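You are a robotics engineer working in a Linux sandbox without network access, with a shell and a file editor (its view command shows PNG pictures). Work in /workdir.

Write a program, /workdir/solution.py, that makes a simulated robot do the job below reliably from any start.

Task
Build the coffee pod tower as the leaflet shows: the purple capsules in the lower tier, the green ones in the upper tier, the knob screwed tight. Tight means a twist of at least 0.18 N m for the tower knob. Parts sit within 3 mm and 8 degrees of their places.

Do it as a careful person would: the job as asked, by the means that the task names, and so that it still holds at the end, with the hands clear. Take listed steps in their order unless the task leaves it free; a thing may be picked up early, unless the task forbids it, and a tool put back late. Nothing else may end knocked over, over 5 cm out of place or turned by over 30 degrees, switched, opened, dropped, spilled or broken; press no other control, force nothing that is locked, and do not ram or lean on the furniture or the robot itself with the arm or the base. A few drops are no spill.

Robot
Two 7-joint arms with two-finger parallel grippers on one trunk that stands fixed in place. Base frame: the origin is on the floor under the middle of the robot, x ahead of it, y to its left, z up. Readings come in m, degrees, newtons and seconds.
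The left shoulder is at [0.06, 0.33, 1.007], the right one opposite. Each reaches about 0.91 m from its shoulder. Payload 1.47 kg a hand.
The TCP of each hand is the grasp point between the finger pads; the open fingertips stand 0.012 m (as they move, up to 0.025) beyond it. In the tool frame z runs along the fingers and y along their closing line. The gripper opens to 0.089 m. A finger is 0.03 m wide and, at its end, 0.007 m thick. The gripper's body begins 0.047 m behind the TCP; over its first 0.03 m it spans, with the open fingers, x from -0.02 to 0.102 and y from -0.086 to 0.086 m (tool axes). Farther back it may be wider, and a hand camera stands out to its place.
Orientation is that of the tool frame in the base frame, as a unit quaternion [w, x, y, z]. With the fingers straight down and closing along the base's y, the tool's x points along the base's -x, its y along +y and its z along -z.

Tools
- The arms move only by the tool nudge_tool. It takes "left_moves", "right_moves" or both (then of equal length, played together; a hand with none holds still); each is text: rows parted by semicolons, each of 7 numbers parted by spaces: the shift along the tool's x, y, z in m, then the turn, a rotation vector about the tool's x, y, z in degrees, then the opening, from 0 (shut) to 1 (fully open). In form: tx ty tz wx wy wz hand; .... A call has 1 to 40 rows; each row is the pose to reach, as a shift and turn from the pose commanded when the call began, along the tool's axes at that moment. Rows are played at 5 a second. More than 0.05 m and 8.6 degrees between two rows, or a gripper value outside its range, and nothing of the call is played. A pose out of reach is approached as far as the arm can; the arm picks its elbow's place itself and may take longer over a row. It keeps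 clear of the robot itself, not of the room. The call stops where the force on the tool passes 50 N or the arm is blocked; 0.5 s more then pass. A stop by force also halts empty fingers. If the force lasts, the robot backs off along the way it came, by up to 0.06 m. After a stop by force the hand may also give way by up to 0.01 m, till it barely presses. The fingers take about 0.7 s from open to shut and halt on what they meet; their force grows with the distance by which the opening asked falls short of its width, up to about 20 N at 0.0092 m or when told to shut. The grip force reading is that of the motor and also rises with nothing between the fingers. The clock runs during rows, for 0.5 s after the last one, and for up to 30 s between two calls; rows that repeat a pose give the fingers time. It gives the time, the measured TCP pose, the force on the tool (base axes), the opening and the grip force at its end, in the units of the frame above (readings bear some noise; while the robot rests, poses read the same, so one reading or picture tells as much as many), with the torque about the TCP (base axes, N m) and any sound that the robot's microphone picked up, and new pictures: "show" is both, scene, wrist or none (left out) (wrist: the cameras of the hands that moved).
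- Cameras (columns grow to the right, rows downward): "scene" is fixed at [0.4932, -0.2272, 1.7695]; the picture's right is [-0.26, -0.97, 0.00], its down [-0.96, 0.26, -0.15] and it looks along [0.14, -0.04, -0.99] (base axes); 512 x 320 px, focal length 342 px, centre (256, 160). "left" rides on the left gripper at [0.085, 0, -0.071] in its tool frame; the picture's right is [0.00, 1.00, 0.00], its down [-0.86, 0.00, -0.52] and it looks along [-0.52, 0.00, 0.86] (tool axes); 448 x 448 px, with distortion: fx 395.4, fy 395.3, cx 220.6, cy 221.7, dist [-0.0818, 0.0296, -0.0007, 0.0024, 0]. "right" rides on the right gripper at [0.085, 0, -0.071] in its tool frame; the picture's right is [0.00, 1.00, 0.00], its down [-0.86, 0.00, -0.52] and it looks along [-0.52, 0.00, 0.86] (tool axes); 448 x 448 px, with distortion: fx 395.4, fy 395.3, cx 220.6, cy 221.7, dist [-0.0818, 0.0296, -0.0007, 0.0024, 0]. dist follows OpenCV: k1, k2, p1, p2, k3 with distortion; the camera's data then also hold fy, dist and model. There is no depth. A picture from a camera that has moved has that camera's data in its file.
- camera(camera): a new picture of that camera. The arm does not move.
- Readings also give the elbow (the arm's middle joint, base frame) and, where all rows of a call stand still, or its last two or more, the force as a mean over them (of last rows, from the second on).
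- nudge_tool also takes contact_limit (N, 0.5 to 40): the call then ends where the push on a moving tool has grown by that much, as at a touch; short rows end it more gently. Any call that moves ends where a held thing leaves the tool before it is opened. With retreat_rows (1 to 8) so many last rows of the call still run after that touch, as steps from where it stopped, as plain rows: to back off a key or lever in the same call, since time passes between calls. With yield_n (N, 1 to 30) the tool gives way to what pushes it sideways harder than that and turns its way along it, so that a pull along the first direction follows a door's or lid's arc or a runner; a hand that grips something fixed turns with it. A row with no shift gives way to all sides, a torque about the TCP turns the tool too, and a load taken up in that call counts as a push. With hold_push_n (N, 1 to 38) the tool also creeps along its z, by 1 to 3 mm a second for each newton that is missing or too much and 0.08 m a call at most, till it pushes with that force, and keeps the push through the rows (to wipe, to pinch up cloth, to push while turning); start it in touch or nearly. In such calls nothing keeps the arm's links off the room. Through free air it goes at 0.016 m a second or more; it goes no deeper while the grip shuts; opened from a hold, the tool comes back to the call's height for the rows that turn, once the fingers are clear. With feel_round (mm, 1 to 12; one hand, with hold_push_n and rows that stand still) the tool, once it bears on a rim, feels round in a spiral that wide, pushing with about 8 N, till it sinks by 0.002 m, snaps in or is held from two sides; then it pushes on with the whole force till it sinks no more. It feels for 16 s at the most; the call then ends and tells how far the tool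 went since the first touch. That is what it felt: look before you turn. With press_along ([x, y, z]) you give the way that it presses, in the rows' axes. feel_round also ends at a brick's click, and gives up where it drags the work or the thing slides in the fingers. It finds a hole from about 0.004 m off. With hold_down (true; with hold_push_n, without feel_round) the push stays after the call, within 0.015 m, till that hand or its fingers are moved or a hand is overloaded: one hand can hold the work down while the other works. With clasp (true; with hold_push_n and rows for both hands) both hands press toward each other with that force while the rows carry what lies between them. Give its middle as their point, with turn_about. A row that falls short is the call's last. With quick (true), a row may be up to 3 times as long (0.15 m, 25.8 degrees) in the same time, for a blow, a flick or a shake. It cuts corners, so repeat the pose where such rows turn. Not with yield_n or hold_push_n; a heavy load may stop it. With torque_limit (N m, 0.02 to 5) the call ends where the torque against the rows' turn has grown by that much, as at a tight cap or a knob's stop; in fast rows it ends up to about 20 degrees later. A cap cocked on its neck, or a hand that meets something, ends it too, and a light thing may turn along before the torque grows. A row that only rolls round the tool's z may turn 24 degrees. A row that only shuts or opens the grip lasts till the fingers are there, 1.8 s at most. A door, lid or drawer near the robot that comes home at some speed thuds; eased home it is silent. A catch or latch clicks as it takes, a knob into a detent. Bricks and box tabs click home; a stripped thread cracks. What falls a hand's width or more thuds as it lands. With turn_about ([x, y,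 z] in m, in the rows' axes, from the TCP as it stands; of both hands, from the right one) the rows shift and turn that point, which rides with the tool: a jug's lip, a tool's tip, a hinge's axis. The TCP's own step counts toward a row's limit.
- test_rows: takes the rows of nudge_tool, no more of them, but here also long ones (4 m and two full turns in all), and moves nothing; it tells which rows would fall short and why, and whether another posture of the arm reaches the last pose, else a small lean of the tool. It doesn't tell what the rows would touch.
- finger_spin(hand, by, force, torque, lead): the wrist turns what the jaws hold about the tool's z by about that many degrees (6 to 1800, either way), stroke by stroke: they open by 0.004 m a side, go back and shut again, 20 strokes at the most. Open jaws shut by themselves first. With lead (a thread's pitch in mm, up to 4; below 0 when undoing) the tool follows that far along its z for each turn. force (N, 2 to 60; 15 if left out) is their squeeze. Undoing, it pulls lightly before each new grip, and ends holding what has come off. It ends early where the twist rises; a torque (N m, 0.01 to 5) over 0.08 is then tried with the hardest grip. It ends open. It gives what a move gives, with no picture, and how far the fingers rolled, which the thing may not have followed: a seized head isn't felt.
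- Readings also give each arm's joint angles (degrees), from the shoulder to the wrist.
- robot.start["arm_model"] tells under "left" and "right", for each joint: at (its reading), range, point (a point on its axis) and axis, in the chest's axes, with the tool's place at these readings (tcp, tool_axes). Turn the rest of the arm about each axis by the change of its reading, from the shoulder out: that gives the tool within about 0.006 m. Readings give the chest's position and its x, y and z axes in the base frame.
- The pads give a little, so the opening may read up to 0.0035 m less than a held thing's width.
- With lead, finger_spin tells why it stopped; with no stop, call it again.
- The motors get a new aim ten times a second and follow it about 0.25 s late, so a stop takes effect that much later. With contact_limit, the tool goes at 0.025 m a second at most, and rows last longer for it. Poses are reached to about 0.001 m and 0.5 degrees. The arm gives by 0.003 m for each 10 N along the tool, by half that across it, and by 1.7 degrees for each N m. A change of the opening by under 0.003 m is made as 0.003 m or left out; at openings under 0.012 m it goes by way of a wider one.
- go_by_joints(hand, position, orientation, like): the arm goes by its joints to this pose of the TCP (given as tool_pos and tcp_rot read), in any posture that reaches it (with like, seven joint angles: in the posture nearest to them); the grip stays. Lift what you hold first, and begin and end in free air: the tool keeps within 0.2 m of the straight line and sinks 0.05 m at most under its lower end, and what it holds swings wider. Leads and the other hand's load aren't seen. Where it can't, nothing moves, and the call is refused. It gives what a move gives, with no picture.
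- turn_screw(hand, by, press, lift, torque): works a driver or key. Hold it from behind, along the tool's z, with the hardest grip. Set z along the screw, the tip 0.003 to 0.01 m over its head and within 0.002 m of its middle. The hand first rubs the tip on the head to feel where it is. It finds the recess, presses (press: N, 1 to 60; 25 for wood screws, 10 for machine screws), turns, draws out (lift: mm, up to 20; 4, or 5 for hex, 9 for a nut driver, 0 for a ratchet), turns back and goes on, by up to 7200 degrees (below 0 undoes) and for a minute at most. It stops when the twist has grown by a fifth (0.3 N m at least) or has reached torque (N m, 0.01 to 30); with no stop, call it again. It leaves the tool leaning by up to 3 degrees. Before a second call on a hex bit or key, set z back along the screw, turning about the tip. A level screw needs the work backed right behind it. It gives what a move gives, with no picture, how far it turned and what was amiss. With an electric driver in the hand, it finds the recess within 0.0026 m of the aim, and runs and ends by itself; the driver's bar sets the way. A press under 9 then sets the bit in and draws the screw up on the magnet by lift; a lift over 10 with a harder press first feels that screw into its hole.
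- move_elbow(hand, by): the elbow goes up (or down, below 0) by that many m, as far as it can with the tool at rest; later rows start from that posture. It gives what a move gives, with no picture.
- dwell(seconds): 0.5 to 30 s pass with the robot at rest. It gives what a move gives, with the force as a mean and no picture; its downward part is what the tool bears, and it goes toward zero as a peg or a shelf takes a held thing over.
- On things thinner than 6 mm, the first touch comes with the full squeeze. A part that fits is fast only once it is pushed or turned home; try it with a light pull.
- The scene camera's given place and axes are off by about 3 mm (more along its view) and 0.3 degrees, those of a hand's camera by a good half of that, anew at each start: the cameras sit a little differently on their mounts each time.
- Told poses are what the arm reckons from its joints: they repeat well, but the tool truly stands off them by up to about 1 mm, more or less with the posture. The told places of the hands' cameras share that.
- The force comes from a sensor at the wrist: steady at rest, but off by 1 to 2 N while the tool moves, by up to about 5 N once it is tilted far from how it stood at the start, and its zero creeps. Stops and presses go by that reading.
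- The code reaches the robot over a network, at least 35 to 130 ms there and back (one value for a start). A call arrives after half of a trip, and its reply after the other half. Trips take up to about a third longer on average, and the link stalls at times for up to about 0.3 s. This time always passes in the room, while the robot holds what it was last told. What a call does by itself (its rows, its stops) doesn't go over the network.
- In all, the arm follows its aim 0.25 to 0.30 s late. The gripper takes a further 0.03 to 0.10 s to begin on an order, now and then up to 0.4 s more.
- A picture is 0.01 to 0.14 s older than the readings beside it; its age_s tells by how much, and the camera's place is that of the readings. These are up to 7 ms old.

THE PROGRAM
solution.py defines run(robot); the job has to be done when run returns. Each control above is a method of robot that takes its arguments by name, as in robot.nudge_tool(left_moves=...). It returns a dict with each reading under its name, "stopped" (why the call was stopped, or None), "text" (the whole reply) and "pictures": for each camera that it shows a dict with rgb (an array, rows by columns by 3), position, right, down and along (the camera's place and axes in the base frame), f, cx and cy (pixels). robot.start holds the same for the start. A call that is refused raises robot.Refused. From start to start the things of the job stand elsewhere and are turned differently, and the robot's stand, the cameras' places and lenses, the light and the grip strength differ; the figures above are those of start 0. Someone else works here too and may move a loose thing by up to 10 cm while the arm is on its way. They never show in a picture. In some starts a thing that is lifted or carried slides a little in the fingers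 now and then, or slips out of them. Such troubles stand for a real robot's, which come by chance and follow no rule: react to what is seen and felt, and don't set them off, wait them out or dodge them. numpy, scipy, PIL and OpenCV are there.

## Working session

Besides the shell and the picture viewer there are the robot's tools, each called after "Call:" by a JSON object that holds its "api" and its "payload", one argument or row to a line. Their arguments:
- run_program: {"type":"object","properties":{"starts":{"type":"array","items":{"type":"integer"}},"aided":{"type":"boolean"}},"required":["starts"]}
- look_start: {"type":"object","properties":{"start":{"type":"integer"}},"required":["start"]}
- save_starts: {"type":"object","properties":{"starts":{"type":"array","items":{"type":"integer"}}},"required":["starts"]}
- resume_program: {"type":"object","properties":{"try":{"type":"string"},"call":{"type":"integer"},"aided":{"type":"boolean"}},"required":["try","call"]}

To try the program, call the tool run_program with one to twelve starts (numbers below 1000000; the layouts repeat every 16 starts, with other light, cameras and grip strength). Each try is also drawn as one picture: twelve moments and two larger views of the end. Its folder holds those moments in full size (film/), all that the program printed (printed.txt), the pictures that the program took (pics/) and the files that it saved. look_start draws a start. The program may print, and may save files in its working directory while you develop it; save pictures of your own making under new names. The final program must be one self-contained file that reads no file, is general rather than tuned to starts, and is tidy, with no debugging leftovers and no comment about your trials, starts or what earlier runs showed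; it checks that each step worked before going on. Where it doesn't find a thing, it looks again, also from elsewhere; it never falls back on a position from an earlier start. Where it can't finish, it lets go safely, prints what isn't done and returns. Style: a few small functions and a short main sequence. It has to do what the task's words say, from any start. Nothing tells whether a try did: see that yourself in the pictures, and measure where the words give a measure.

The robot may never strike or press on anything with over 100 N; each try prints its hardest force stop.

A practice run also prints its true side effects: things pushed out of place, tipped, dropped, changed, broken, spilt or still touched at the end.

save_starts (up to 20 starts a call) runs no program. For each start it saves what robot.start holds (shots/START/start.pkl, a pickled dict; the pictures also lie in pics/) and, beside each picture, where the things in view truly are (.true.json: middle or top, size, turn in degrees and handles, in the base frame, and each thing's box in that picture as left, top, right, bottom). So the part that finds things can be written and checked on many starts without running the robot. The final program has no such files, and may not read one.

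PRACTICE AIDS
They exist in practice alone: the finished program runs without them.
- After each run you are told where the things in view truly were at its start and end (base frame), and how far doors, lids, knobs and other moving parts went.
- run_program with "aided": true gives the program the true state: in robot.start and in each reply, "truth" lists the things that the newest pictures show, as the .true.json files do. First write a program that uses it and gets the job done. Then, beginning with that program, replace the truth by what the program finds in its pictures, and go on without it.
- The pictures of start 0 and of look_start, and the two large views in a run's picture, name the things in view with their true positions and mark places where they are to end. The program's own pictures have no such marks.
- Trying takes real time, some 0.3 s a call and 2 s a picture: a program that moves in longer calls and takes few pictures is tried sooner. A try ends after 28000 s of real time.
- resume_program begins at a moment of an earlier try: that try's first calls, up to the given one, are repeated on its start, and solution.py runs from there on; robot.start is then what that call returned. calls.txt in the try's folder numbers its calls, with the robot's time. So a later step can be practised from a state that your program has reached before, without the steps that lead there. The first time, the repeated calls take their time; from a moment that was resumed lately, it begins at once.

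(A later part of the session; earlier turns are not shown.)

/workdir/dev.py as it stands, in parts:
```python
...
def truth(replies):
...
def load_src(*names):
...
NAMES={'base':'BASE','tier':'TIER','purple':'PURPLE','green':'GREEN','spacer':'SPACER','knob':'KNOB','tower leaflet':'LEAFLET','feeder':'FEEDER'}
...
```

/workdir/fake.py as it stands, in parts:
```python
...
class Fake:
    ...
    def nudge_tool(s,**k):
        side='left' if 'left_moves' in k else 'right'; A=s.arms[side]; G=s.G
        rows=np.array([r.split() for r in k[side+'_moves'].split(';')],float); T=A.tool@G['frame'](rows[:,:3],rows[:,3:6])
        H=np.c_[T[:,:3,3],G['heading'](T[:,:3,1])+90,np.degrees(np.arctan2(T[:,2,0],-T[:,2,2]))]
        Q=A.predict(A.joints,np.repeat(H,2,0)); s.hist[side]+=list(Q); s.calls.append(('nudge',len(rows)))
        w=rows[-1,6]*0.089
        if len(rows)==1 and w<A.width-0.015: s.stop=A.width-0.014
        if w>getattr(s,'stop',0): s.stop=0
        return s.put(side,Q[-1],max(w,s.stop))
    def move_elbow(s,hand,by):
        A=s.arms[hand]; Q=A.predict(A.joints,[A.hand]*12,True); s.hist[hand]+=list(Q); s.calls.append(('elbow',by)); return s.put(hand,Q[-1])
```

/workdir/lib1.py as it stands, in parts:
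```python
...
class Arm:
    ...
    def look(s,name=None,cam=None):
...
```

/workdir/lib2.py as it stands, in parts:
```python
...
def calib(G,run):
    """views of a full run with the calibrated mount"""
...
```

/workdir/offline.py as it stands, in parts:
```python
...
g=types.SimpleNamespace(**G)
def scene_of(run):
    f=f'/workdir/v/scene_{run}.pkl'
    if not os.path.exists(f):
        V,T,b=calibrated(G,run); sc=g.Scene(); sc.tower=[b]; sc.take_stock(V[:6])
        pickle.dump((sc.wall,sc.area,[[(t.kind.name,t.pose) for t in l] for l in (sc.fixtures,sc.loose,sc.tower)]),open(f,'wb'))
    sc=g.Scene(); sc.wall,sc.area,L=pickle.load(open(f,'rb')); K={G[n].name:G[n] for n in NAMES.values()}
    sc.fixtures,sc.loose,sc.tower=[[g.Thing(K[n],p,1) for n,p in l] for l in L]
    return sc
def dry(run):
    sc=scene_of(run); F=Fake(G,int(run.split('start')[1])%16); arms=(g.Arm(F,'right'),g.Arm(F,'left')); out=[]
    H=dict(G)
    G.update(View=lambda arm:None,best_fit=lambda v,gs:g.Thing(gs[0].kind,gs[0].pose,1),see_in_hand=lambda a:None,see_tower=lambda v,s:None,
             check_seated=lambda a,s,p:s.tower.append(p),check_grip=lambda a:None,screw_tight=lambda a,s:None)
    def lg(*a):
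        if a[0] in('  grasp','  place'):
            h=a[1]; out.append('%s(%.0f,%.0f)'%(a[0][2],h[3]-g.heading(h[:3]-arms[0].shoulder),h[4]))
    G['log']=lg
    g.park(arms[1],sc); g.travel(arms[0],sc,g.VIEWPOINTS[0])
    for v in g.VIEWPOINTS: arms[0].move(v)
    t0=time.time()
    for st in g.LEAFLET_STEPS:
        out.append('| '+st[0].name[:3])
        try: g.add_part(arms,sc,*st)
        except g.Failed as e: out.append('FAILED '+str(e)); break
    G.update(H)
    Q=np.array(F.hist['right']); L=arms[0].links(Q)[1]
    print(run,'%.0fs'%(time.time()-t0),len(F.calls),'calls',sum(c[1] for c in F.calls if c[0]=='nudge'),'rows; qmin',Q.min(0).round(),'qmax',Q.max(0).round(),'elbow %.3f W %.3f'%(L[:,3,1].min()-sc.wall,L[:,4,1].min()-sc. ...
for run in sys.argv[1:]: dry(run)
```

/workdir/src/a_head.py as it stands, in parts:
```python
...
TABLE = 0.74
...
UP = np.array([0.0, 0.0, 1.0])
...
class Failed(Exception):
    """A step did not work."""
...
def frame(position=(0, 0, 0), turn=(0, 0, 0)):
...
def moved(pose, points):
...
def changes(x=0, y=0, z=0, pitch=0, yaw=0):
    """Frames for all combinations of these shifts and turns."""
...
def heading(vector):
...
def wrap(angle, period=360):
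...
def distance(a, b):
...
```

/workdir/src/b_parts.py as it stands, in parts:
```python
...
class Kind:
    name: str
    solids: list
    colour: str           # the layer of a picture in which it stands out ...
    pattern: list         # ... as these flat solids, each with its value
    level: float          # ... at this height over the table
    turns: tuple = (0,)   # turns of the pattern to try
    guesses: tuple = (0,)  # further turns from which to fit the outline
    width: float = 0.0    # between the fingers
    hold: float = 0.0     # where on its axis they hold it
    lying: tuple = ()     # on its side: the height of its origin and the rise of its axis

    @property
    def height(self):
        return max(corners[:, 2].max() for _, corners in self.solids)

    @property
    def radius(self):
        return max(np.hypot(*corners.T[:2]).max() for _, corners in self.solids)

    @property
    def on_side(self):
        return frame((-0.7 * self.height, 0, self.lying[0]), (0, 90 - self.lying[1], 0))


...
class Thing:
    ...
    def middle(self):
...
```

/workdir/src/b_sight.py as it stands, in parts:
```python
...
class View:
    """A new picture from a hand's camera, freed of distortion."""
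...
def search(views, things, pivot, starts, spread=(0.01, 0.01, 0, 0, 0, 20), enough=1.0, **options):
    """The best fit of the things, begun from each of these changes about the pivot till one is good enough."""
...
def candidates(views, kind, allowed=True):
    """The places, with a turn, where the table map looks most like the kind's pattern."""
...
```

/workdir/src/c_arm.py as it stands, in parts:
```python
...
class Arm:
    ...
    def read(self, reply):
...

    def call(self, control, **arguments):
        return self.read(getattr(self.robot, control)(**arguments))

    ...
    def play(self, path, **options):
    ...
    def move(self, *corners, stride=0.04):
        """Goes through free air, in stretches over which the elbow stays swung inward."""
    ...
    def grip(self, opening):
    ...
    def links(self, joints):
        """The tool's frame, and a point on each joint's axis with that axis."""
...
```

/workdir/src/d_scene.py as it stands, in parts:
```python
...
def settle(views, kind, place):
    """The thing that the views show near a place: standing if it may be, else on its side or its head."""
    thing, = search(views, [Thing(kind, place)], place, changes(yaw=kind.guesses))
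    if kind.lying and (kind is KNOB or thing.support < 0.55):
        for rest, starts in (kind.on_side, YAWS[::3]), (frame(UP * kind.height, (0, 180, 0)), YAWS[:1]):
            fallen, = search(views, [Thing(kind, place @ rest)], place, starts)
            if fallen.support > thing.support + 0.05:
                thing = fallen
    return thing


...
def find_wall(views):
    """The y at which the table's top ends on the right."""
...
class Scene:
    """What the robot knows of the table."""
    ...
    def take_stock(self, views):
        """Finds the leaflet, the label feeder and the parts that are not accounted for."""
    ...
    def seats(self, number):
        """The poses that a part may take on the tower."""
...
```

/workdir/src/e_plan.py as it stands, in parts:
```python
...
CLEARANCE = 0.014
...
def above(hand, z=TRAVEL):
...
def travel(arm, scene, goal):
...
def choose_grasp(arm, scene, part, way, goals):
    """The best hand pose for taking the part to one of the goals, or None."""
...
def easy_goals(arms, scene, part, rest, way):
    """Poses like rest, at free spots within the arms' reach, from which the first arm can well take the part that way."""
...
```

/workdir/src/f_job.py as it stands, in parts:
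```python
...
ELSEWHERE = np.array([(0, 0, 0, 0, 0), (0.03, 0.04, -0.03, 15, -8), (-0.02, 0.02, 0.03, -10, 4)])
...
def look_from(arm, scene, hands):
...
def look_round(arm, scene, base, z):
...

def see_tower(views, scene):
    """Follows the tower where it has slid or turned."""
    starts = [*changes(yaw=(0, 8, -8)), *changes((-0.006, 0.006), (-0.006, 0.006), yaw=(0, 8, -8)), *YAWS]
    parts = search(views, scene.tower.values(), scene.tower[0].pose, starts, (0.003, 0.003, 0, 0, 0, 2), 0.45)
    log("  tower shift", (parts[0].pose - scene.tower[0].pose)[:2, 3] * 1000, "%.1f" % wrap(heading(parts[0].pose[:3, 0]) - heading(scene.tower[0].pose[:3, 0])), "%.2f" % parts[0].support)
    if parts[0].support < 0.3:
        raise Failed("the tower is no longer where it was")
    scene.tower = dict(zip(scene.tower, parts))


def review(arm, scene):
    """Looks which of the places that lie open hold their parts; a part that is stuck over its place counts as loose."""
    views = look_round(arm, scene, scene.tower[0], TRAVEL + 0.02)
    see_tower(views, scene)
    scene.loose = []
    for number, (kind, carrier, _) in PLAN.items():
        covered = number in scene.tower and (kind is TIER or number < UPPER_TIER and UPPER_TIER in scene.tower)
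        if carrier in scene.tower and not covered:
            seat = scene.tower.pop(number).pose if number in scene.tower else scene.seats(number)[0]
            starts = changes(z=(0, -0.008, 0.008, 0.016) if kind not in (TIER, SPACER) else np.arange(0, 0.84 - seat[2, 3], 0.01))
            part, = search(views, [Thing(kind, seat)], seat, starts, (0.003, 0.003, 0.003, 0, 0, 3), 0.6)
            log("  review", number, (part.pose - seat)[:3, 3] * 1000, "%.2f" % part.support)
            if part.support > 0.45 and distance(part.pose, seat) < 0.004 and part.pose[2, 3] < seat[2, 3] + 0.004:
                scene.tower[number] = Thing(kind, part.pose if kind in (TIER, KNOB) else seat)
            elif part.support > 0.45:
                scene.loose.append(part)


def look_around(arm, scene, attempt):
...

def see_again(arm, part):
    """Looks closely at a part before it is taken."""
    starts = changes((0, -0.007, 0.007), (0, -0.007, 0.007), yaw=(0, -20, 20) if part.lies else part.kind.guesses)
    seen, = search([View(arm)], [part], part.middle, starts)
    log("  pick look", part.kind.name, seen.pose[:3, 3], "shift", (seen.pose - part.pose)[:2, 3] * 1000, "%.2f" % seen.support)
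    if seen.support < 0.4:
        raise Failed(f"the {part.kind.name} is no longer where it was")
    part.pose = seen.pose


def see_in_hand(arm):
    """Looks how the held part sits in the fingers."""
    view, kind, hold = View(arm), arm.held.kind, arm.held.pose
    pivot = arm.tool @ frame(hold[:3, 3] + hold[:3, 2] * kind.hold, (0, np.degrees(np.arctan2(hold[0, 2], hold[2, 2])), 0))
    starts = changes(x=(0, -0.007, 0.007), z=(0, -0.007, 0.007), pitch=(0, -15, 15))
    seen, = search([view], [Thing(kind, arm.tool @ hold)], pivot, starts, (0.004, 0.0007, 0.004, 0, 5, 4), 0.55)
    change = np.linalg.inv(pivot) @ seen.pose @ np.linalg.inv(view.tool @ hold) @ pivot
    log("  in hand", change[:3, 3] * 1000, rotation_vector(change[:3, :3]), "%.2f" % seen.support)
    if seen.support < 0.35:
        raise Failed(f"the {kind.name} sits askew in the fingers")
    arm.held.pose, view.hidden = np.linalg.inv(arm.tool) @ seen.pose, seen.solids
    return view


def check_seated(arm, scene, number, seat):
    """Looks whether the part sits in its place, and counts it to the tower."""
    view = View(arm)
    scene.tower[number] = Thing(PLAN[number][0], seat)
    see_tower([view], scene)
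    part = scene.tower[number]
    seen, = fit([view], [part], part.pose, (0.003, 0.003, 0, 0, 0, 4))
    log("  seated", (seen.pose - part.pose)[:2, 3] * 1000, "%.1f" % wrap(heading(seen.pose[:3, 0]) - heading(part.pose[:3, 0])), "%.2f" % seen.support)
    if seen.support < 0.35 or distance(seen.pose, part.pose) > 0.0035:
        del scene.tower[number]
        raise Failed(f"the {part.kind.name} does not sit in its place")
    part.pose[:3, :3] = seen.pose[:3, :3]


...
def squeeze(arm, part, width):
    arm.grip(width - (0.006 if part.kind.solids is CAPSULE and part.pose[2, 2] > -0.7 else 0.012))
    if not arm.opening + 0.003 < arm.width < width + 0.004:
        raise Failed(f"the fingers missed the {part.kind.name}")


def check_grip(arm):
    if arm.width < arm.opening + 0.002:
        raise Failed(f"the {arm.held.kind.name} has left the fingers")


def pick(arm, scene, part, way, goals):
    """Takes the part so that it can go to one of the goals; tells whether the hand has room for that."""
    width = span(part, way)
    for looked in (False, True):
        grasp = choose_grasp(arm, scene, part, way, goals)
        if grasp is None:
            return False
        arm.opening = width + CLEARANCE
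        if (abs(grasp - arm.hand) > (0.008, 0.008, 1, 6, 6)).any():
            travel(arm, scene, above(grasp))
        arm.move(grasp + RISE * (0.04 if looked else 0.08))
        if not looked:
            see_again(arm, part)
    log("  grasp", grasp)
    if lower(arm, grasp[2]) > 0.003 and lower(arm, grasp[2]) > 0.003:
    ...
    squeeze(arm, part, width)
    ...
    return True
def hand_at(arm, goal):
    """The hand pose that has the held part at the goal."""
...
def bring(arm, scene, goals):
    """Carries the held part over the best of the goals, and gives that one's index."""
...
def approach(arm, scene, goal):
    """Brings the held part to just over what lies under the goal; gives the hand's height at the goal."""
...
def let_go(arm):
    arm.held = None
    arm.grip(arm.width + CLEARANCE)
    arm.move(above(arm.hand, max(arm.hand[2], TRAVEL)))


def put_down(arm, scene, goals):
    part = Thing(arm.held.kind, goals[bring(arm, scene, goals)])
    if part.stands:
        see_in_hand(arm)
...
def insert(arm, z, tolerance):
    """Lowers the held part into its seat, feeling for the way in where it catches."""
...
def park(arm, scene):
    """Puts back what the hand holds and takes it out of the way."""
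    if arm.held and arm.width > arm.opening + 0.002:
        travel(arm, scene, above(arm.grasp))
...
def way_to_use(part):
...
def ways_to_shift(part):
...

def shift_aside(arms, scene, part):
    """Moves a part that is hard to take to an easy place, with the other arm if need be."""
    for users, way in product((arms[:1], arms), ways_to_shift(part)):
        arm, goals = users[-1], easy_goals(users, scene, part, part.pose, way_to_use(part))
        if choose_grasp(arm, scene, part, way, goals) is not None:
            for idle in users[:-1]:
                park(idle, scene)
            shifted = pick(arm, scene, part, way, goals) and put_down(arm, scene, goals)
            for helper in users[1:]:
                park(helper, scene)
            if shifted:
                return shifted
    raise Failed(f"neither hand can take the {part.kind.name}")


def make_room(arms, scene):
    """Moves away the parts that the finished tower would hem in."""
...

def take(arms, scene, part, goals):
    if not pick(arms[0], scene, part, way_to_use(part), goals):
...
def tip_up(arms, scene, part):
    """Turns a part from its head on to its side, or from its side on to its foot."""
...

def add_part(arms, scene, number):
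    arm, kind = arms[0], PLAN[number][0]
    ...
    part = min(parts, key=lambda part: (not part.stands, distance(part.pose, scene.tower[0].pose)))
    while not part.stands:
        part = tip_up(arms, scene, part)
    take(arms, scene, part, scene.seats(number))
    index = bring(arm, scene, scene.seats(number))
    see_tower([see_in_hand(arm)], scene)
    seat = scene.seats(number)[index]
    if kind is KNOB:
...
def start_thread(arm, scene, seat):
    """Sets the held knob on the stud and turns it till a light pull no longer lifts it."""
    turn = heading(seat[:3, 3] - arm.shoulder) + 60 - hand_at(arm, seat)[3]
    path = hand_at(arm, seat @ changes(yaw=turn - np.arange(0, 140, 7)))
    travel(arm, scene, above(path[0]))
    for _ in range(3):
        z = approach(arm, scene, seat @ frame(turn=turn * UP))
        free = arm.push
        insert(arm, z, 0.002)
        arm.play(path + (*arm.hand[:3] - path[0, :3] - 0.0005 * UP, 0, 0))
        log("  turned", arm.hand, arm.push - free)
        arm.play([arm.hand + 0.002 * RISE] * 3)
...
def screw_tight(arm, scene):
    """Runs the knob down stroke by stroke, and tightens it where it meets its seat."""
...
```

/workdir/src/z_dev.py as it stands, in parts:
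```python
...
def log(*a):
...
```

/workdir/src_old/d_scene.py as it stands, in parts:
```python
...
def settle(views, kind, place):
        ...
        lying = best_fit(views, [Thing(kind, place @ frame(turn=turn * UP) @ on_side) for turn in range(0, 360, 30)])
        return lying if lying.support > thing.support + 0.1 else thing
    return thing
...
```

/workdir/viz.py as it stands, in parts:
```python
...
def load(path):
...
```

```bash
cd /workdir && cat > sub.py <<'E'
def sub(f,*pairs):
    f='/workdir/src/'+f; s=open(f).read()
    for a,b in pairs:
        assert s.count(a)==1,(f,a,s.count(a))
        s=s.replace(a,b)
    open(f,'w').write(s)
E
python3 - <<'E'
from sub import sub
sub('c_arm.py',('''    def call(self, control''','''    @property
    def grips(self):
        return self.width > self.opening + 0.002

    def call(self, control'''))
sub('f_job.py',
('''    if arm.width < arm.opening + 0.002:
''','''    if not arm.grips:
'''),
('''    if not arm.opening + 0.003 < arm.width < width + 0.004:''','''    if not arm.grips or arm.width > width + 0.004:'''),
('''    arm.grip(arm.width + CLEARANCE)
    arm.move(above''','''    if arm.grips:
        arm.grip(arm.width + CLEARANCE)
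    arm.move(above'''),
("if arm.held and arm.width > arm.opening + 0.002:","if arm.held and arm.grips:"),
('''def see_tower(views, scene):
    """Follows the tower where it has slid or turned."""''','''def see_tower(views, tower):
    """The tower's parts where the views show them, should it have slid or turned."""'''),
("parts = search(views, scene.tower.values(), scene.tower[0].pose, starts","parts = search(views, tower.values(), tower[0].pose, starts"),
('''(parts[0].pose - scene.tower[0].pose)[:2, 3] * 1000, "%.1f" % wrap(heading(parts[0].pose[:3, 0]) - heading(scene.tower[0].pose[:3, 0]))''','''(parts[0].pose - tower[0].pose)[:2, 3] * 1000, "%.1f" % wrap(heading(parts[0].pose[:3, 0]) - heading(tower[0].pose[:3, 0]))'''),
("    scene.tower = dict(zip(scene.tower, parts))\n","    return dict(zip(tower, parts))\n"),
('''    see_tower(views, scene)
    scene.loose = []
''','''    scene.tower, scene.loose = see_tower(views, scene.tower), []
'''),
('''    scene.tower[number] = Thing(PLAN[number][0], seat)
    see_tower([view], scene)
    part = scene.tower[number]
''','''    tower = see_tower([view], {**scene.tower, number: Thing(PLAN[number][0], seat)})
    part = tower[number]
'''),
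('''        del scene.tower[number]
''',''),
('''    part.pose[:3, :3] = seen.pose[:3, :3]
''','''    part.pose[:3, :3], scene.tower = seen.pose[:3, :3], tower
'''),
("    see_tower([see_in_hand(arm)], scene)\n","    scene.tower = see_tower([see_in_hand(arm)], scene.tower)\n"),
("np.arange(0, 0.84 - seat[2, 3], 0.01)","np.arange(0, 0.85 - seat[2, 3], 0.01)"),
('''    turn = heading(seat[:3, 3] - arm.shoulder) + 60 - hand_at(arm, seat)[3]
    path = hand_at(arm, seat @ changes(yaw=turn - np.arange(0, 140, 7)))
    travel(arm, scene, above(path[0]))
    for _ in range(3):
        z = approach(arm, scene, seat @ frame(turn=turn * UP))
        free = arm.push
        insert(arm, z, 0.002)
        arm.play(path + (*arm.hand[:3] - path[0, :3] - 0.0005 * UP, 0, 0))
''','''    seat = seat @ frame(turn=(heading(seat[:3, 3] - arm.shoulder) + 60 - hand_at(arm, seat)[3]) * UP)
    travel(arm, scene, above(hand_at(arm, seat)))
    for _ in range(3):
        z = approach(arm, scene, seat)
        free = arm.push
        insert(arm, z, 0.002)
        arm.play(hand_at(arm, arm.tool @ arm.held.pose @ changes(z=-0.0005, yaw=range(0, -140, -7))))
'''))
E
cat > t.py <<'E'
from lib2 import *
import sys,time
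G=load_src(); G['log']=lambda *a:None; g=types.SimpleNamespace(**G)
def tower_from_truth(r,base):
    T=r['truth']; b=[t for t in T if 'base' in t['name']]
    if not b: return None
    b=b[0]; c=np.array(b['centre'][:2]); tw={0:g.Thing(g.BASE,g.frame((*c,0.74),g.UP*b['yaw']))}
    for t in T:
        if np.linalg.norm(t['centre'][:2]-c)<0.058 and 0.765<t['centre'][2]<0.88 and 'base' not in t['name']:
            k=[G[v] for n,v in NAMES.items() if n in t['name']][0]
            tw[len(tw)]=g.Thing(k,g.frame(np.array(t['centre'])-g.UP*k.height/2,g.UP*t['yaw']))
    return tw
for run in sys.argv[1:]:
    S,V,base=calib(G,run)
    idx=[i for i in range(len(S)-5) if all(abs(V[i+k].tool[2,3]-1.1)<0.01 for k in range(6))]
    for i in idx:
        W=V[i:i+6]; TT=truth(S[i:i+6]); tw=tower_from_truth({'truth':TT},base)
        c=g.candidates(W,g.BASE)[:3]
        t0=time.time(); sc=g.Scene(); sc.tower=tw; sc.wall=g.find_wall(W); sc.take_stock(W)
        out=[]
        for t in sc.loose:
            key=t.kind.name.split()[0]; m=min([x for x in TT if key in x['name']],key=lambda x:np.linalg.norm(x['centre']-t.middle[:3,3]))
            out.append('%s %.0f/%.2f%s'%(key[:3],1000*np.linalg.norm(m['centre']-t.middle[:3,3]),t.support,'' if abs(np.cos(np.radians(m['tilt']))-t.pose[2,2])<0.3 else ' WRONGPOSE'))
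        print(run,S[i]['call'],len(tw),'basecand',[(round(float(s),2),int(1000*g.distance(p,tw[0].pose))) for s,p in c],'%.0fs'%(time.time()-t0),len(sc.loose)+len(tw),[round(float(f.support),2) for f in sc.fixtures],' '.join(out),flush=True)
E
(OMP_NUM_THREADS=1 python3 t.py 013_start0 013_start2 013_start6 > v/o1.txt 2>&1 &  OMP_NUM_THREADS=1 python3 t.py 013_start7 013_start5 013_start9 > v/o2.txt 2>&1; wait); cat v/o1.txt v/o2.txt
```

```text
013_start0 7 1 basecand [(0.89, 2), (0.56, 355), (0.51, 511)] 14s 13 [0.92, 0.6] tie 2/0.73 tie 1/0.70 pur 1/0.74 pur 1/0.70 pur 1/0.68 pur 2/0.55 gre 1/0.78 gre 1/0.71 gre 1/0.71 gre 2/0.63 kno 1/0.59 spa 0/0.71
013_start0 254 12 basecand [(0.55, 358), (0.5, 511), (0.5, 268)] 19s 13 [0.92, 0.61] kno 1/0.82
013_start0 287 12 basecand [(0.55, 358), (0.51, 511), (0.5, 269)] 20s 13 [0.92, 0.63] kno 1/0.85
013_start0 318 12 basecand [(0.54, 358), (0.52, 269), (0.51, 511)] 19s 13 [0.87, 0.63] kno 1/0.85
013_start2 4 1 basecand [(0.92, 1), (0.59, 343), (0.49, 477)] 13s 13 [0.72, 0.59] tie 1/0.69 tie 0/0.65 pur 2/0.73 pur 1/0.62 pur 1/0.59 pur 1/0.52 gre 1/0.61 gre 1/0.59 gre 1/0.59 gre 1/0.55 kno 1/0.74 spa 1/0.86
013_start2 223 12 basecand [(0.59, 341), (0.49, 475), (0.47, 537)] 19s 13 [0.71, 0.59] kno 1/0.72
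013_start2 250 12 basecand [(0.6, 341), (0.49, 474), (0.47, 421)] 19s 13 [0.73, 0.59] kno 1/0.70
013_start2 277 12 basecand [(0.59, 341), (0.48, 475), (0.47, 421)] 19s 13 [0.73, 0.59] kno 1/0.72
013_start6 7 1 basecand [(0.93, 1), (0.57, 377), (0.56, 253)] 13s 13 [0.85, 0.56] tie 0/0.69 tie 1/0.68 pur 1/0.71 pur 1/0.58 pur 1/0.56 pur 1/0.57 gre 1/0.73 gre 1/0.66 gre 1/0.64 gre 2/0.59 kno 2/0.68 spa 1/0.73
013_start7 7 1 basecand [(0.92, 0), (0.57, 390), (0.55, 382)] 17s 13 [0.72, 0.57] tie 1/0.59 tie 1/0.58 pur 1/0.56 pur 2/0.54 WRONGPOSE pur 3/0.52 WRONGPOSE pur 2/0.53 WRONGPOSE gre 2/0.59 gre 1/0.55 gre 2/0.52 WRONGPOSE gre 2/0.52 kno 3/0.76 spa 1/0.77
013_start7 99 4 basecand [(0.54, 381), (0.53, 393), (0.5, 459)] 27s 13 [0.73, 0.59] tie 1/0.57 pur 2/0.62 WRONGPOSE pur 1/0.51 gre 2/0.58 gre 1/0.55 gre 1/0.47 gre 2/0.49 kno 3/0.74 spa 1/0.75
013_start7 180 7 basecand [(0.57, 390), (0.55, 380), (0.48, 459)] 21s 13 [0.68, 0.58] tie 1/0.57 gre 2/0.58 gre 1/0.55 gre 2/0.57 WRONGPOSE gre 1/0.47 kno 2/0.78
013_start7 349 13 basecand [(0.55, 374), (0.51, 390), (0.51, 452)] 10s 13 [0.68, 0.6] 
013_start7 354 13 basecand [(0.55, 374), (0.51, 390), (0.51, 452)] 10s 13 [0.68, 0.6] 
013_start7 358 13 basecand [(0.57, 390), (0.55, 374), (0.51, 452)] 10s 13 [0.68, 0.6] 
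013_start7 361 13 basecand [(0.57, 388), (0.55, 374), (0.48, 452)] 10s 13 [0.66, 0.59] 
013_start7 363 13 basecand [(0.57, 388), (0.55, 374), (0.48, 455)] 10s 13 [0.67, 0.59] 
013_start7 365 13 basecand [(0.57, 388), (0.55, 374), (0.48, 455)] 10s 13 [0.67, 0.58] 
013_start7 375 13 basecand [(0.57, 388), (0.55, 374), (0.48, 455)] 10s 13 [0.67, 0.58] 
013_start7 377 13 basecand [(0.57, 388), (0.55, 374), (0.48, 455)] 10s 13 [0.68, 0.58] 
013_start7 382 13 basecand [(0.55, 374), (0.52, 392), (0.48, 455)] 10s 13 [0.68, 0.58] 
013_start7 385 13 basecand [(0.54, 374), (0.51, 392), (0.5, 452)] 10s 13 [0.69, 0.59] 
013_start7 387 13 basecand [(0.54, 374), (0.52, 452), (0.51, 392)] 10s 13 [0.69, 0.57] 
013_start7 389 13 basecand [(0.54, 374), (0.52, 452), (0.51, 392)] 10s 13 [0.69, 0.57] 
013_start7 397 13 basecand [(0.54, 374), (0.52, 452), (0.51, 392)] 10s 13 [0.69, 0.58] 
013_start5 4 1 basecand [(0.92, 1), (0.57, 389), (0.53, 211)] 16s 13 [0.71, 0.55] tie 1/0.63 tie 1/0.58 pur 1/0.69 pur 2/0.57 pur 7/0.54 WRONGPOSE pur 2/0.50 gre 1/0.65 gre 1/0.66 gre 2/0.62 WRONGPOSE gre 1/0.50 kno 1/0.67 spa 1/0.77
013_start5 298 13 basecand [(0.57, 395), (0.54, 480), (0.53, 517)] 10s 13 [0.72, 0.54] 
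013_start5 300 13 basecand [(0.57, 395), (0.55, 479), (0.53, 517)] 10s 13 [0.72, 0.54] 
013_start5 305 13 basecand [(0.57, 395), (0.55, 479), (0.53, 517)] 10s 13 [0.71, 0.54] 
013_start5 308 13 basecand [(0.57, 395), (0.55, 479), (0.53, 517)] 10s 13 [0.71, 0.54] 
013_start5 310 13 basecand [(0.57, 395), (0.55, 479), (0.53, 517)] 10s 13 [0.71, 0.54] 
013_start5 312 13 basecand [(0.57, 397), (0.55, 479), (0.53, 517)] 10s 13 [0.7, 0.54] 
013_start5 319 13 basecand [(0.57, 397), (0.55, 479), (0.53, 517)] 10s 13 [0.7, 0.54] 
013_start5 321 13 basecand [(0.57, 397), (0.53, 517), (0.52, 476)] 10s 13 [0.7, 0.54] 
013_start5 326 13 basecand [(0.57, 397), (0.53, 517), (0.52, 476)] 10s 13 [0.69, 0.54] 
013_start5 329 13 basecand [(0.57, 397), (0.52, 517), (0.52, 476)] 10s 13 [0.73, 0.54] 
013_start5 331 13 basecand [(0.58, 397), (0.52, 517), (0.52, 476)] 10s 13 [0.73, 0.54] 
013_start5 333 13 basecand [(0.58, 395), (0.52, 517), (0.52, 476)] 10s 13 [0.75, 0.54] 
013_start5 338 13 basecand [(0.58, 395), (0.52, 517), (0.52, 476)] 10s 13 [0.75, 0.54] 
013_start9 7 1 basecand [(0.9, 0), (0.58, 499), (0.58, 370)] 15s 13 [0.78, 0.59] tie 2/0.66 tie 2/0.64 pur 1/0.67 pur 2/0.58 pur 1/0.53 pur 2/0.48 gre 1/0.70 gre 1/0.71 gre 1/0.66 gre 2/0.55 kno 1/0.76 spa 2/0.80
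013_start9 258 13 basecand [(0.58, 367), (0.57, 495), (0.54, 572)] 9s 13 [0.79, 0.61] 
013_start9 261 13 basecand [(0.58, 367), (0.57, 495), (0.54, 569)] 9s 13 [0.79, 0.61] 
013_start9 266 13 basecand [(0.58, 367), (0.57, 495), (0.54, 569)] 8s 13 [0.79, 0.61] 
013_start9 269 13 basecand [(0.58, 367), (0.57, 495), (0.54, 569)] 7s 13 [0.79, 0.61] 
013_start9 271 13 basecand [(0.57, 367), (0.57, 495), (0.54, 569)] 7s 13 [0.79, 0.61] 
013_start9 273 13 basecand [(0.59, 495), (0.58, 367), (0.54, 569)] 7s 13 [0.79, 0.6] 
013_start9 278 13 basecand [(0.59, 495), (0.58, 367), (0.54, 569)] 7s 13 [0.79, 0.6] 
013_start9 281 13 basecand [(0.59, 495), (0.58, 367), (0.54, 569)] 7s 13 [0.79, 0.6] 
013_start9 286 13 basecand [(0.59, 495), (0.58, 367), (0.54, 569)] 7s 13 [0.8, 0.6] 
013_start9 289 13 basecand [(0.59, 495), (0.58, 367), (0.54, 569)] 7s 13 [0.8, 0.6] 
013_start9 291 13 basecand [(0.59, 495), (0.58, 367), (0.54, 569)] 7s 13 [0.81, 0.6] 
013_start9 293 13 basecand [(0.58, 367), (0.57, 495), (0.54, 569)] 9s 13 [0.81, 0.61] 
013_start9 298 13 basecand [(0.58, 367), (0.57, 495), (0.54, 569)] 8s 13 [0.81, 0.61] 
```

```bash
cd /workdir && python3 - <<'E'
from sub import sub
s=open('src/f_job.py').read()
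a=s.index('def see_again'); b=s.index('def see_in_hand')
s=s[:a]+'''def see_again(arm, part):
    """Looks closely at a part before it is taken; tells whether it rests the way it was thought to."""
    views, kind, before = [View(arm)], part.kind, part.pose
    starts = changes((0, -0.007, 0.007), (0, -0.007, 0.007), yaw=(0, -20, 20) if part.lies else kind.guesses)
    seen, = search(views, [part], part.middle, starts)
    if seen.support < 0.6:
        place = frame((*moved(before, UP * 0.7 * kind.height)[0, :2], TABLE))
        seen = max(seen, settle(views, kind, place), key=lambda thing: thing.support)
    log("  pick look", part.kind.name, seen.pose[:3, 3], "shift", (seen.pose - part.pose)[:2, 3] * 1000, "%.2f" % seen.support)
    if seen.support < 0.45:
        raise Failed(f"the {kind.name} is no longer where it was")
    part.pose = seen.pose
    return abs(seen.pose[2, 2] - before[2, 2]) < 0.5


'''+s[b:]
a=s.index('def shift_aside'); b=s.index('def make_room')
s=s[:a]+'''def shift_aside(arms, scene, part):
    """Moves a part that is hard to take to an easy place, with the other arm if need be."""
    for users, way in product((arms[:1], arms), ways_to_shift(part)):
        arm, goals = users[-1], easy_goals(users, scene, part, part.pose, way_to_use(part))
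        if choose_grasp(arm, scene, part, way, goals) is not None:
            for idle in users[:-1]:
                park(idle, scene)
            if pick(arm, scene, part, way, goals):
                put_down(arm, scene, part, goals)
            for helper in users[1:]:
                park(helper, scene)
            return
    raise Failed(f"neither hand can take the {part.kind.name}")


'''+s[b:]
a=s.index('def take('); b=s.index('def add_part')
s=s[:a]+'''def fetch(arms, scene, part, seats):
    """Takes the part upright; first turns it from its head to its side and from there to its foot, if need be."""
    for _ in range(7):
        arm, way, goals = arms[0], way_to_use(part), seats
        if not part.stands:
            tipped = Thing(part.kind, frame(TABLE * UP) @ (np.eye(4) if part.lies else part.kind.on_side))
            goals = easy_goals([arm], scene, part, tipped.pose, way_to_use(tipped))
        if choose_grasp(arm, scene, part, way, goals) is None:
            shift_aside(arms, scene, part)
        elif pick(arm, scene, part, way, goals):
            if part.stands:
                return
            put_down(arm, scene, part, goals)
    raise Failed(f"the {part.kind.name} cannot be taken upright")


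'''+s[b:]
open('src/f_job.py','w').write(s)
sub('f_job.py',
('''    while not part.stands:
        part = tip_up(arms, scene, part)
    take(arms, scene, part, scene.seats(number))
''','''    fetch(arms, scene, part, scene.seats(number))
'''),
('''        if not looked:
            see_again(arm, part)
''','''        if not looked and not see_again(arm, part):
            return False
'''),
("tells whether the hand has room for that.","tells whether that plan stood up to a close look."),
('''def put_down(arm, scene, goals):
    part = Thing(arm.held.kind, goals[bring(arm, scene, goals)])
''','''def put_down(arm, scene, part, goals):
    part.pose = goals[bring(arm, scene, goals)]
'''),
('''    scene.loose.append(part)
    return part
''','''    scene.loose.append(part)
'''))
sub('d_scene.py',("thing.support + 0.05","thing.support + 0.1"))
s=open('offline.py').read()
s=s[:s.index('def scene_of')]+'''def scene_of(run):
    f=f'/workdir/v/scene_{run}.pkl'
    sc=g.Scene(); sc.wall,sc.area,L=pickle.load(open(f,'rb')); K={G[n].name:G[n] for n in NAMES.values()}
    sc.fixtures,sc.loose,tw=[[g.Thing(K[n],p,1) for n,p in l] for l in L]; sc.tower={0:tw[0]}
    return sc
def dry(run,mode):
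    sc=scene_of(run); F=Fake(G,int(run.split('start')[1])%16); arms=(g.Arm(F,'right'),g.Arm(F,'left')); out=[]
    for t in sc.loose:
        if mode=='head' and t.kind in (g.KNOB,g.GREEN): t.pose=g.frame((*t.middle[:2,3],0.74+t.kind.height))@g.frame(turn=g.UP*np.random.uniform(0,360))@g.frame(turn=(0,180,0))
        if mode=='head' and t.kind in (g.PURPLE,g.SPACER): t.pose=g.frame((*t.middle[:2,3],0.74))@g.frame(turn=g.UP*np.random.uniform(0,360))@t.kind.on_side
    H=dict(G)
    def seated(a,s,n,seat): s.tower[n]=g.Thing(g.PLAN[n][0],seat)
    G.update(View=lambda arm:None,see_again=lambda a,p:True,see_in_hand=lambda a:None,see_tower=lambda v,t:t,check_seated=seated,check_grip=lambda a:None)
    def lg(*a):
        if a[0] in('  grasp','  place'):
            h=a[1]; out.append('%s(%.0f,%.0f)'%(a[0][2],h[3]-g.heading(h[:3]-arms[0].shoulder),h[4]))
        if a[0]=='  turned': F.pull=True
    G['log']=lg
    g.park(arms[1],sc); g.look_from(arms[0],sc,g.VIEWPOINTS+g.ELSEWHERE[np.random.randint(3)])
    t0=time.time()
    try:
        for n in sc.missing:
            out.append('| '+g.PLAN[n][0].name[:3]); g.add_part(arms,sc,n)
        g.screw_tight(arms[0],sc); g.look_round(arms[0],sc,sc.tower[0],0.96); g.park(arms[0],sc)
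    except g.Failed as e: out.append('FAILED '+str(e))
    G.update(H)
    Q=np.array(F.hist['right']); L=arms[0].links(Q)[1]
    print(run,'%.0fs'%(time.time()-t0),len(F.calls),'calls',sum(c[1] for c in F.calls if c[0]=='nudge'),'rows; qmin',Q.min(0).round(),'qmax',Q.max(0).round(),'elbow %.3f W %.3f'%(L[:,3,1].min()-sc.wall,L[:,4,1].min()-sc.wall),'left',len(F.hist['left']),'\\n   ',' '.join(out),flush=True)
for run in sys.argv[2:]: dry(run,sys.argv[1])
'''
open('offline.py','w').write(s)
s=open('fake.py').read()
s=s.replace('''        if len(rows)==1 and w<A.width-0.015: s.stop=A.width-0.014
''','''        if len(rows)==1 and w<A.width-0.015: s.stop=A.width-0.014
        s.rep[side+'_wrist_force']=[0,0,-3*getattr(s,'pull',0)]; s.pull=False
        s.rep['stopped']=None
        if 'torque_limit' in k: s.n=getattr(s,'n',0)+1; s.rep['stopped']='torque' if s.n>9 else None
        s.rep[side+'_ft_torque']=[0,0,s.rep[side+'_ft_torque'][2]+0.04 if k.get('hold_push_n')==3 else 0]
''')
open('fake.py','w').write(s)
E
ls v/scene_*; (OMP_NUM_THREADS=1 python3 offline.py plain 012_start0 012_start6 012_start7 011_start2 > v/o1.txt 2>&1 &  OMP_NUM_THREADS=1 python3 offline.py head 012_start0 012_start5 012_start9 > v/o2.txt 2>&1; wait); cat v/o1.txt v/o2.txt
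```

```text
v/scene_011_start2.pkl
v/scene_011_start4.pkl
v/scene_012_start0.pkl
v/scene_012_start13.pkl
v/scene_012_start15.pkl
v/scene_012_start5.pkl
v/scene_012_start6.pkl
v/scene_012_start7.pkl
v/scene_012_start9.pkl
012_start0 24s 274 calls 1397 rows; qmin [-160.  -71.   44.   55.  -32.   28. -131.] qmax [-32. -18. 154. 145. 101.  95. 147.] elbow 0.289 W 0.136 left 54 
    | tie g(24,40) p(33,40) | pur g(15,10) p(10,10) | pur g(13,10) p(-31,10) | pur g(101,-10) p(-124,-10) | pur g(-137,10) p(-54,10) | spa g(-61,0) p(-97,0) | tie g(-50,40) p(-58,40) | gre g(-64,20) p(-81,20) | gre g(-141,-10) p(-124,-10) | gre g(-115,20) p(-24,20) | gre g(27,20) p(40,20) | kno g(-25,10) p(-82,10) g(-81,-30) p(-82,60) g(-80,0) p(60,0)
012_start6 28s 296 calls 1515 rows; qmin [-157.  -70.   29.   46.  -36.   32. -145.] qmax [ -4. -16. 157. 141. 102.  96. 164.] elbow 0.172 W 0.122 left 226 
    | tie g(-53,30) p(7,30) | pur g(-43,0) p(-47,-0) | pur g(47,0) p(49,0) | pur g(82,-10) p(130,-10) | pur g(13,10) p(35,10) | spa g(-30,20) p(-3,20) g(-23,0) p(17,-0) | tie g(-21,30) p(36,30) g(24,30) p(37,30) | gre g(25,20) p(25,20) | gre g(-38,0) p(-37,0) | gre g(13,0) p(49,-0) | gre g(88,-10) p(120,-10) | kno g(-146,-30) p(-85,60) g(-83,0) p(60,-0)
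012_start7 26s 287 calls 1415 rows; qmin [-151.  -73.   32.   68.  -30.   29. -150.] qmax [-14. -17. 140. 151. 119.  94. 139.] elbow 0.296 W 0.130 left 54 
    | tie g(35,40) p(14,40) | pur g(22,-20) p(70,-20) | pur g(-162,10) p(-41,10) | pur g(3,0) p(57,0) | pur g(78,-20) p(127,-20) | spa g(115,0) p(123,0) | tie g(102,0) p(113,-0) | gre g(61,0) p(60,-0) | gre g(-24,0) p(-31,0) | gre g(110,-20) p(66,-20) | gre g(5,0) p(47,-0) | kno g(94,-20) p(30,-20) g(-78,60) p(-79,-30) g(-81,0) p(60,0)
011_start2 27s 296 calls 1368 rows; qmin [-139.  -76.   30.   73.  -25.   31. -144.] qmax [ -4. -16. 131. 145. 117. 103. 140.] elbow 0.232 W 0.151 left 54 
    | tie g(26,40) p(57,40) | pur g(66,-10) p(91,-10) | pur g(39,0) p(70,-0) | pur g(35,-20) p(-19,-20) | pur g(-41,0) p(24,-0) | spa g(33,0) p(46,-0) | tie g(71,0) p(26,-0) | gre g(-10,0) p(4,0) | gre g(-32,0) p(-39,0) | gre g(-27,0) p(50,0) | gre g(-32,-20) p(-48,-20) | kno g(109,-10) p(16,-10) g(-78,60) p(-37,-30) g(-38,0) p(60,0)
012_start0 85s 509 calls 2352 rows; qmin [-152.  -66.   32.   48.  -49.   28. -149.] qmax [-14. -17. 145. 152. 127. 101. 147.] elbow 0.292 W 0.153 left 54 
    | tie g(24,40) p(33,40) | pur g(-76,-30) p(-86,51) g(-75,10) p(10,10) | pur g(59,10) p(82,10) g(81,-30) p(36,51) g(-35,0) p(-41,0) | pur g(108,-20) p(44,-20) g(-135,-30) p(-126,51) g(-125,0) p(-124,0) | pur g(-115,50) p(-64,-30) g(-65,10) p(-54,10) | spa g(57,-30) p(-122,60) g(-120,0) p(-97,0) | tie g(-50,40) p(-58,40) | gre g(-74,20) p(-151,20) g(40,60) p(36,-40) g(-141,-30) p(-126,51) g(-85,0) p(-81,-0) | gre g(41,60) p(64,-40) g(67,45) p(62,-36) g(43,10) p(56,10) | gre g(32,0) p(-8,-0) g(-79,60) p(-102,-40) g(-105,45) p(-99,-36) g(-91,20) p(-24,20) | gre g(-10,0) p(-64,0) g(-65,65) p(-82,-34) g(-86,45) p(-99,-35) g(-81,10) p(-60,10) | kno g(-113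,-10) p(-133,-10) g(-133,0) p(-128,0) g(-128,0) p(-136,0) g(-136,0) p(-136,0) g(-136,0) p(-136,0) g(-136,0) p(-136,0) g(-136,0) p(-136,0) FAILED the knob cannot be taken upright
012_start5 54s 316 calls 1567 rows; qmin [-156.  -64.   32.   62.  -28.   21. -153.] qmax [-14. -18. 135. 151. 113. 124. 152.] elbow 0.197 W 0.128 left 252 
    | tie g(-82,40) p(-129,40) | pur g(-170,10) p(-74,10) g(1,-30) p(-119,51) g(-138,0) p(-160,-0) | pur g(-64,-30) p(-119,51) g(-38,0) p(-64,-0) | pur g(-135,50) p(-167,50) g(-167,-30) p(-138,51) g(-138,0) p(-146,-0) | pur g(82,45) p(42,-36) g(73,0) p(107,-0) | spa g(-5,0) p(-33,0) g(-33,-35) p(-68,55) g(-66,0) p(-28,0) | tie g(-25,0) p(-38,-0) g(32,0) p(62,-0) | gre g(41,-10) p(-44,-10) g(-24,0) p(-24,-0) g(-24,0) p(-24,-0) g(-24,0) p(-24,-0) g(-24,0) p(-24,-0) g(-24,0) p(-24,-0) g(-24,0) p(-24,-0) FAILED the green capsule cannot be taken upright
012_start9 64s 367 calls 1750 rows; qmin [-147.  -67.   32.   49.  -29.   28. -131.] qmax [-14. -18. 153. 147. 116. 116. 150.] elbow 0.198 W 0.127 left 54 
    | tie g(-64,40) p(-95,40) | pur g(-63,10) p(65,10) g(64,-30) p(50,51) g(39,0) p(44,0) | pur g(-163,-20) p(-23,-20) g(64,-30) p(50,51) g(-51,0) p(-48,0) | pur g(-56,0) p(-78,0) g(-79,50) p(-55,-30) g(-56,0) p(49,-0) | pur g(-142,45) p(-163,-36) g(-154,0) p(-60,0) | spa g(-11,0) p(34,0) g(-146,-30) p(-80,60) g(-78,0) p(-14,0) | tie g(1,20) p(-4,20) | gre g(23,10) p(23,10) g(-47,-35) p(-96,65) g(-92,-30) p(-99,51) g(-98,0) p(-78,0) | gre g(61,-10) p(-6,-10) g(-6,0) p(-6,-0) g(-6,0) p(-6,-0) g(-6,0) p(-6,-0) g(-6,0) p(-6,-0) g(-6,0) p(-6,-0) g(-6,0) p(-6,-0) FAILED the green capsule cannot be taken upright
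```

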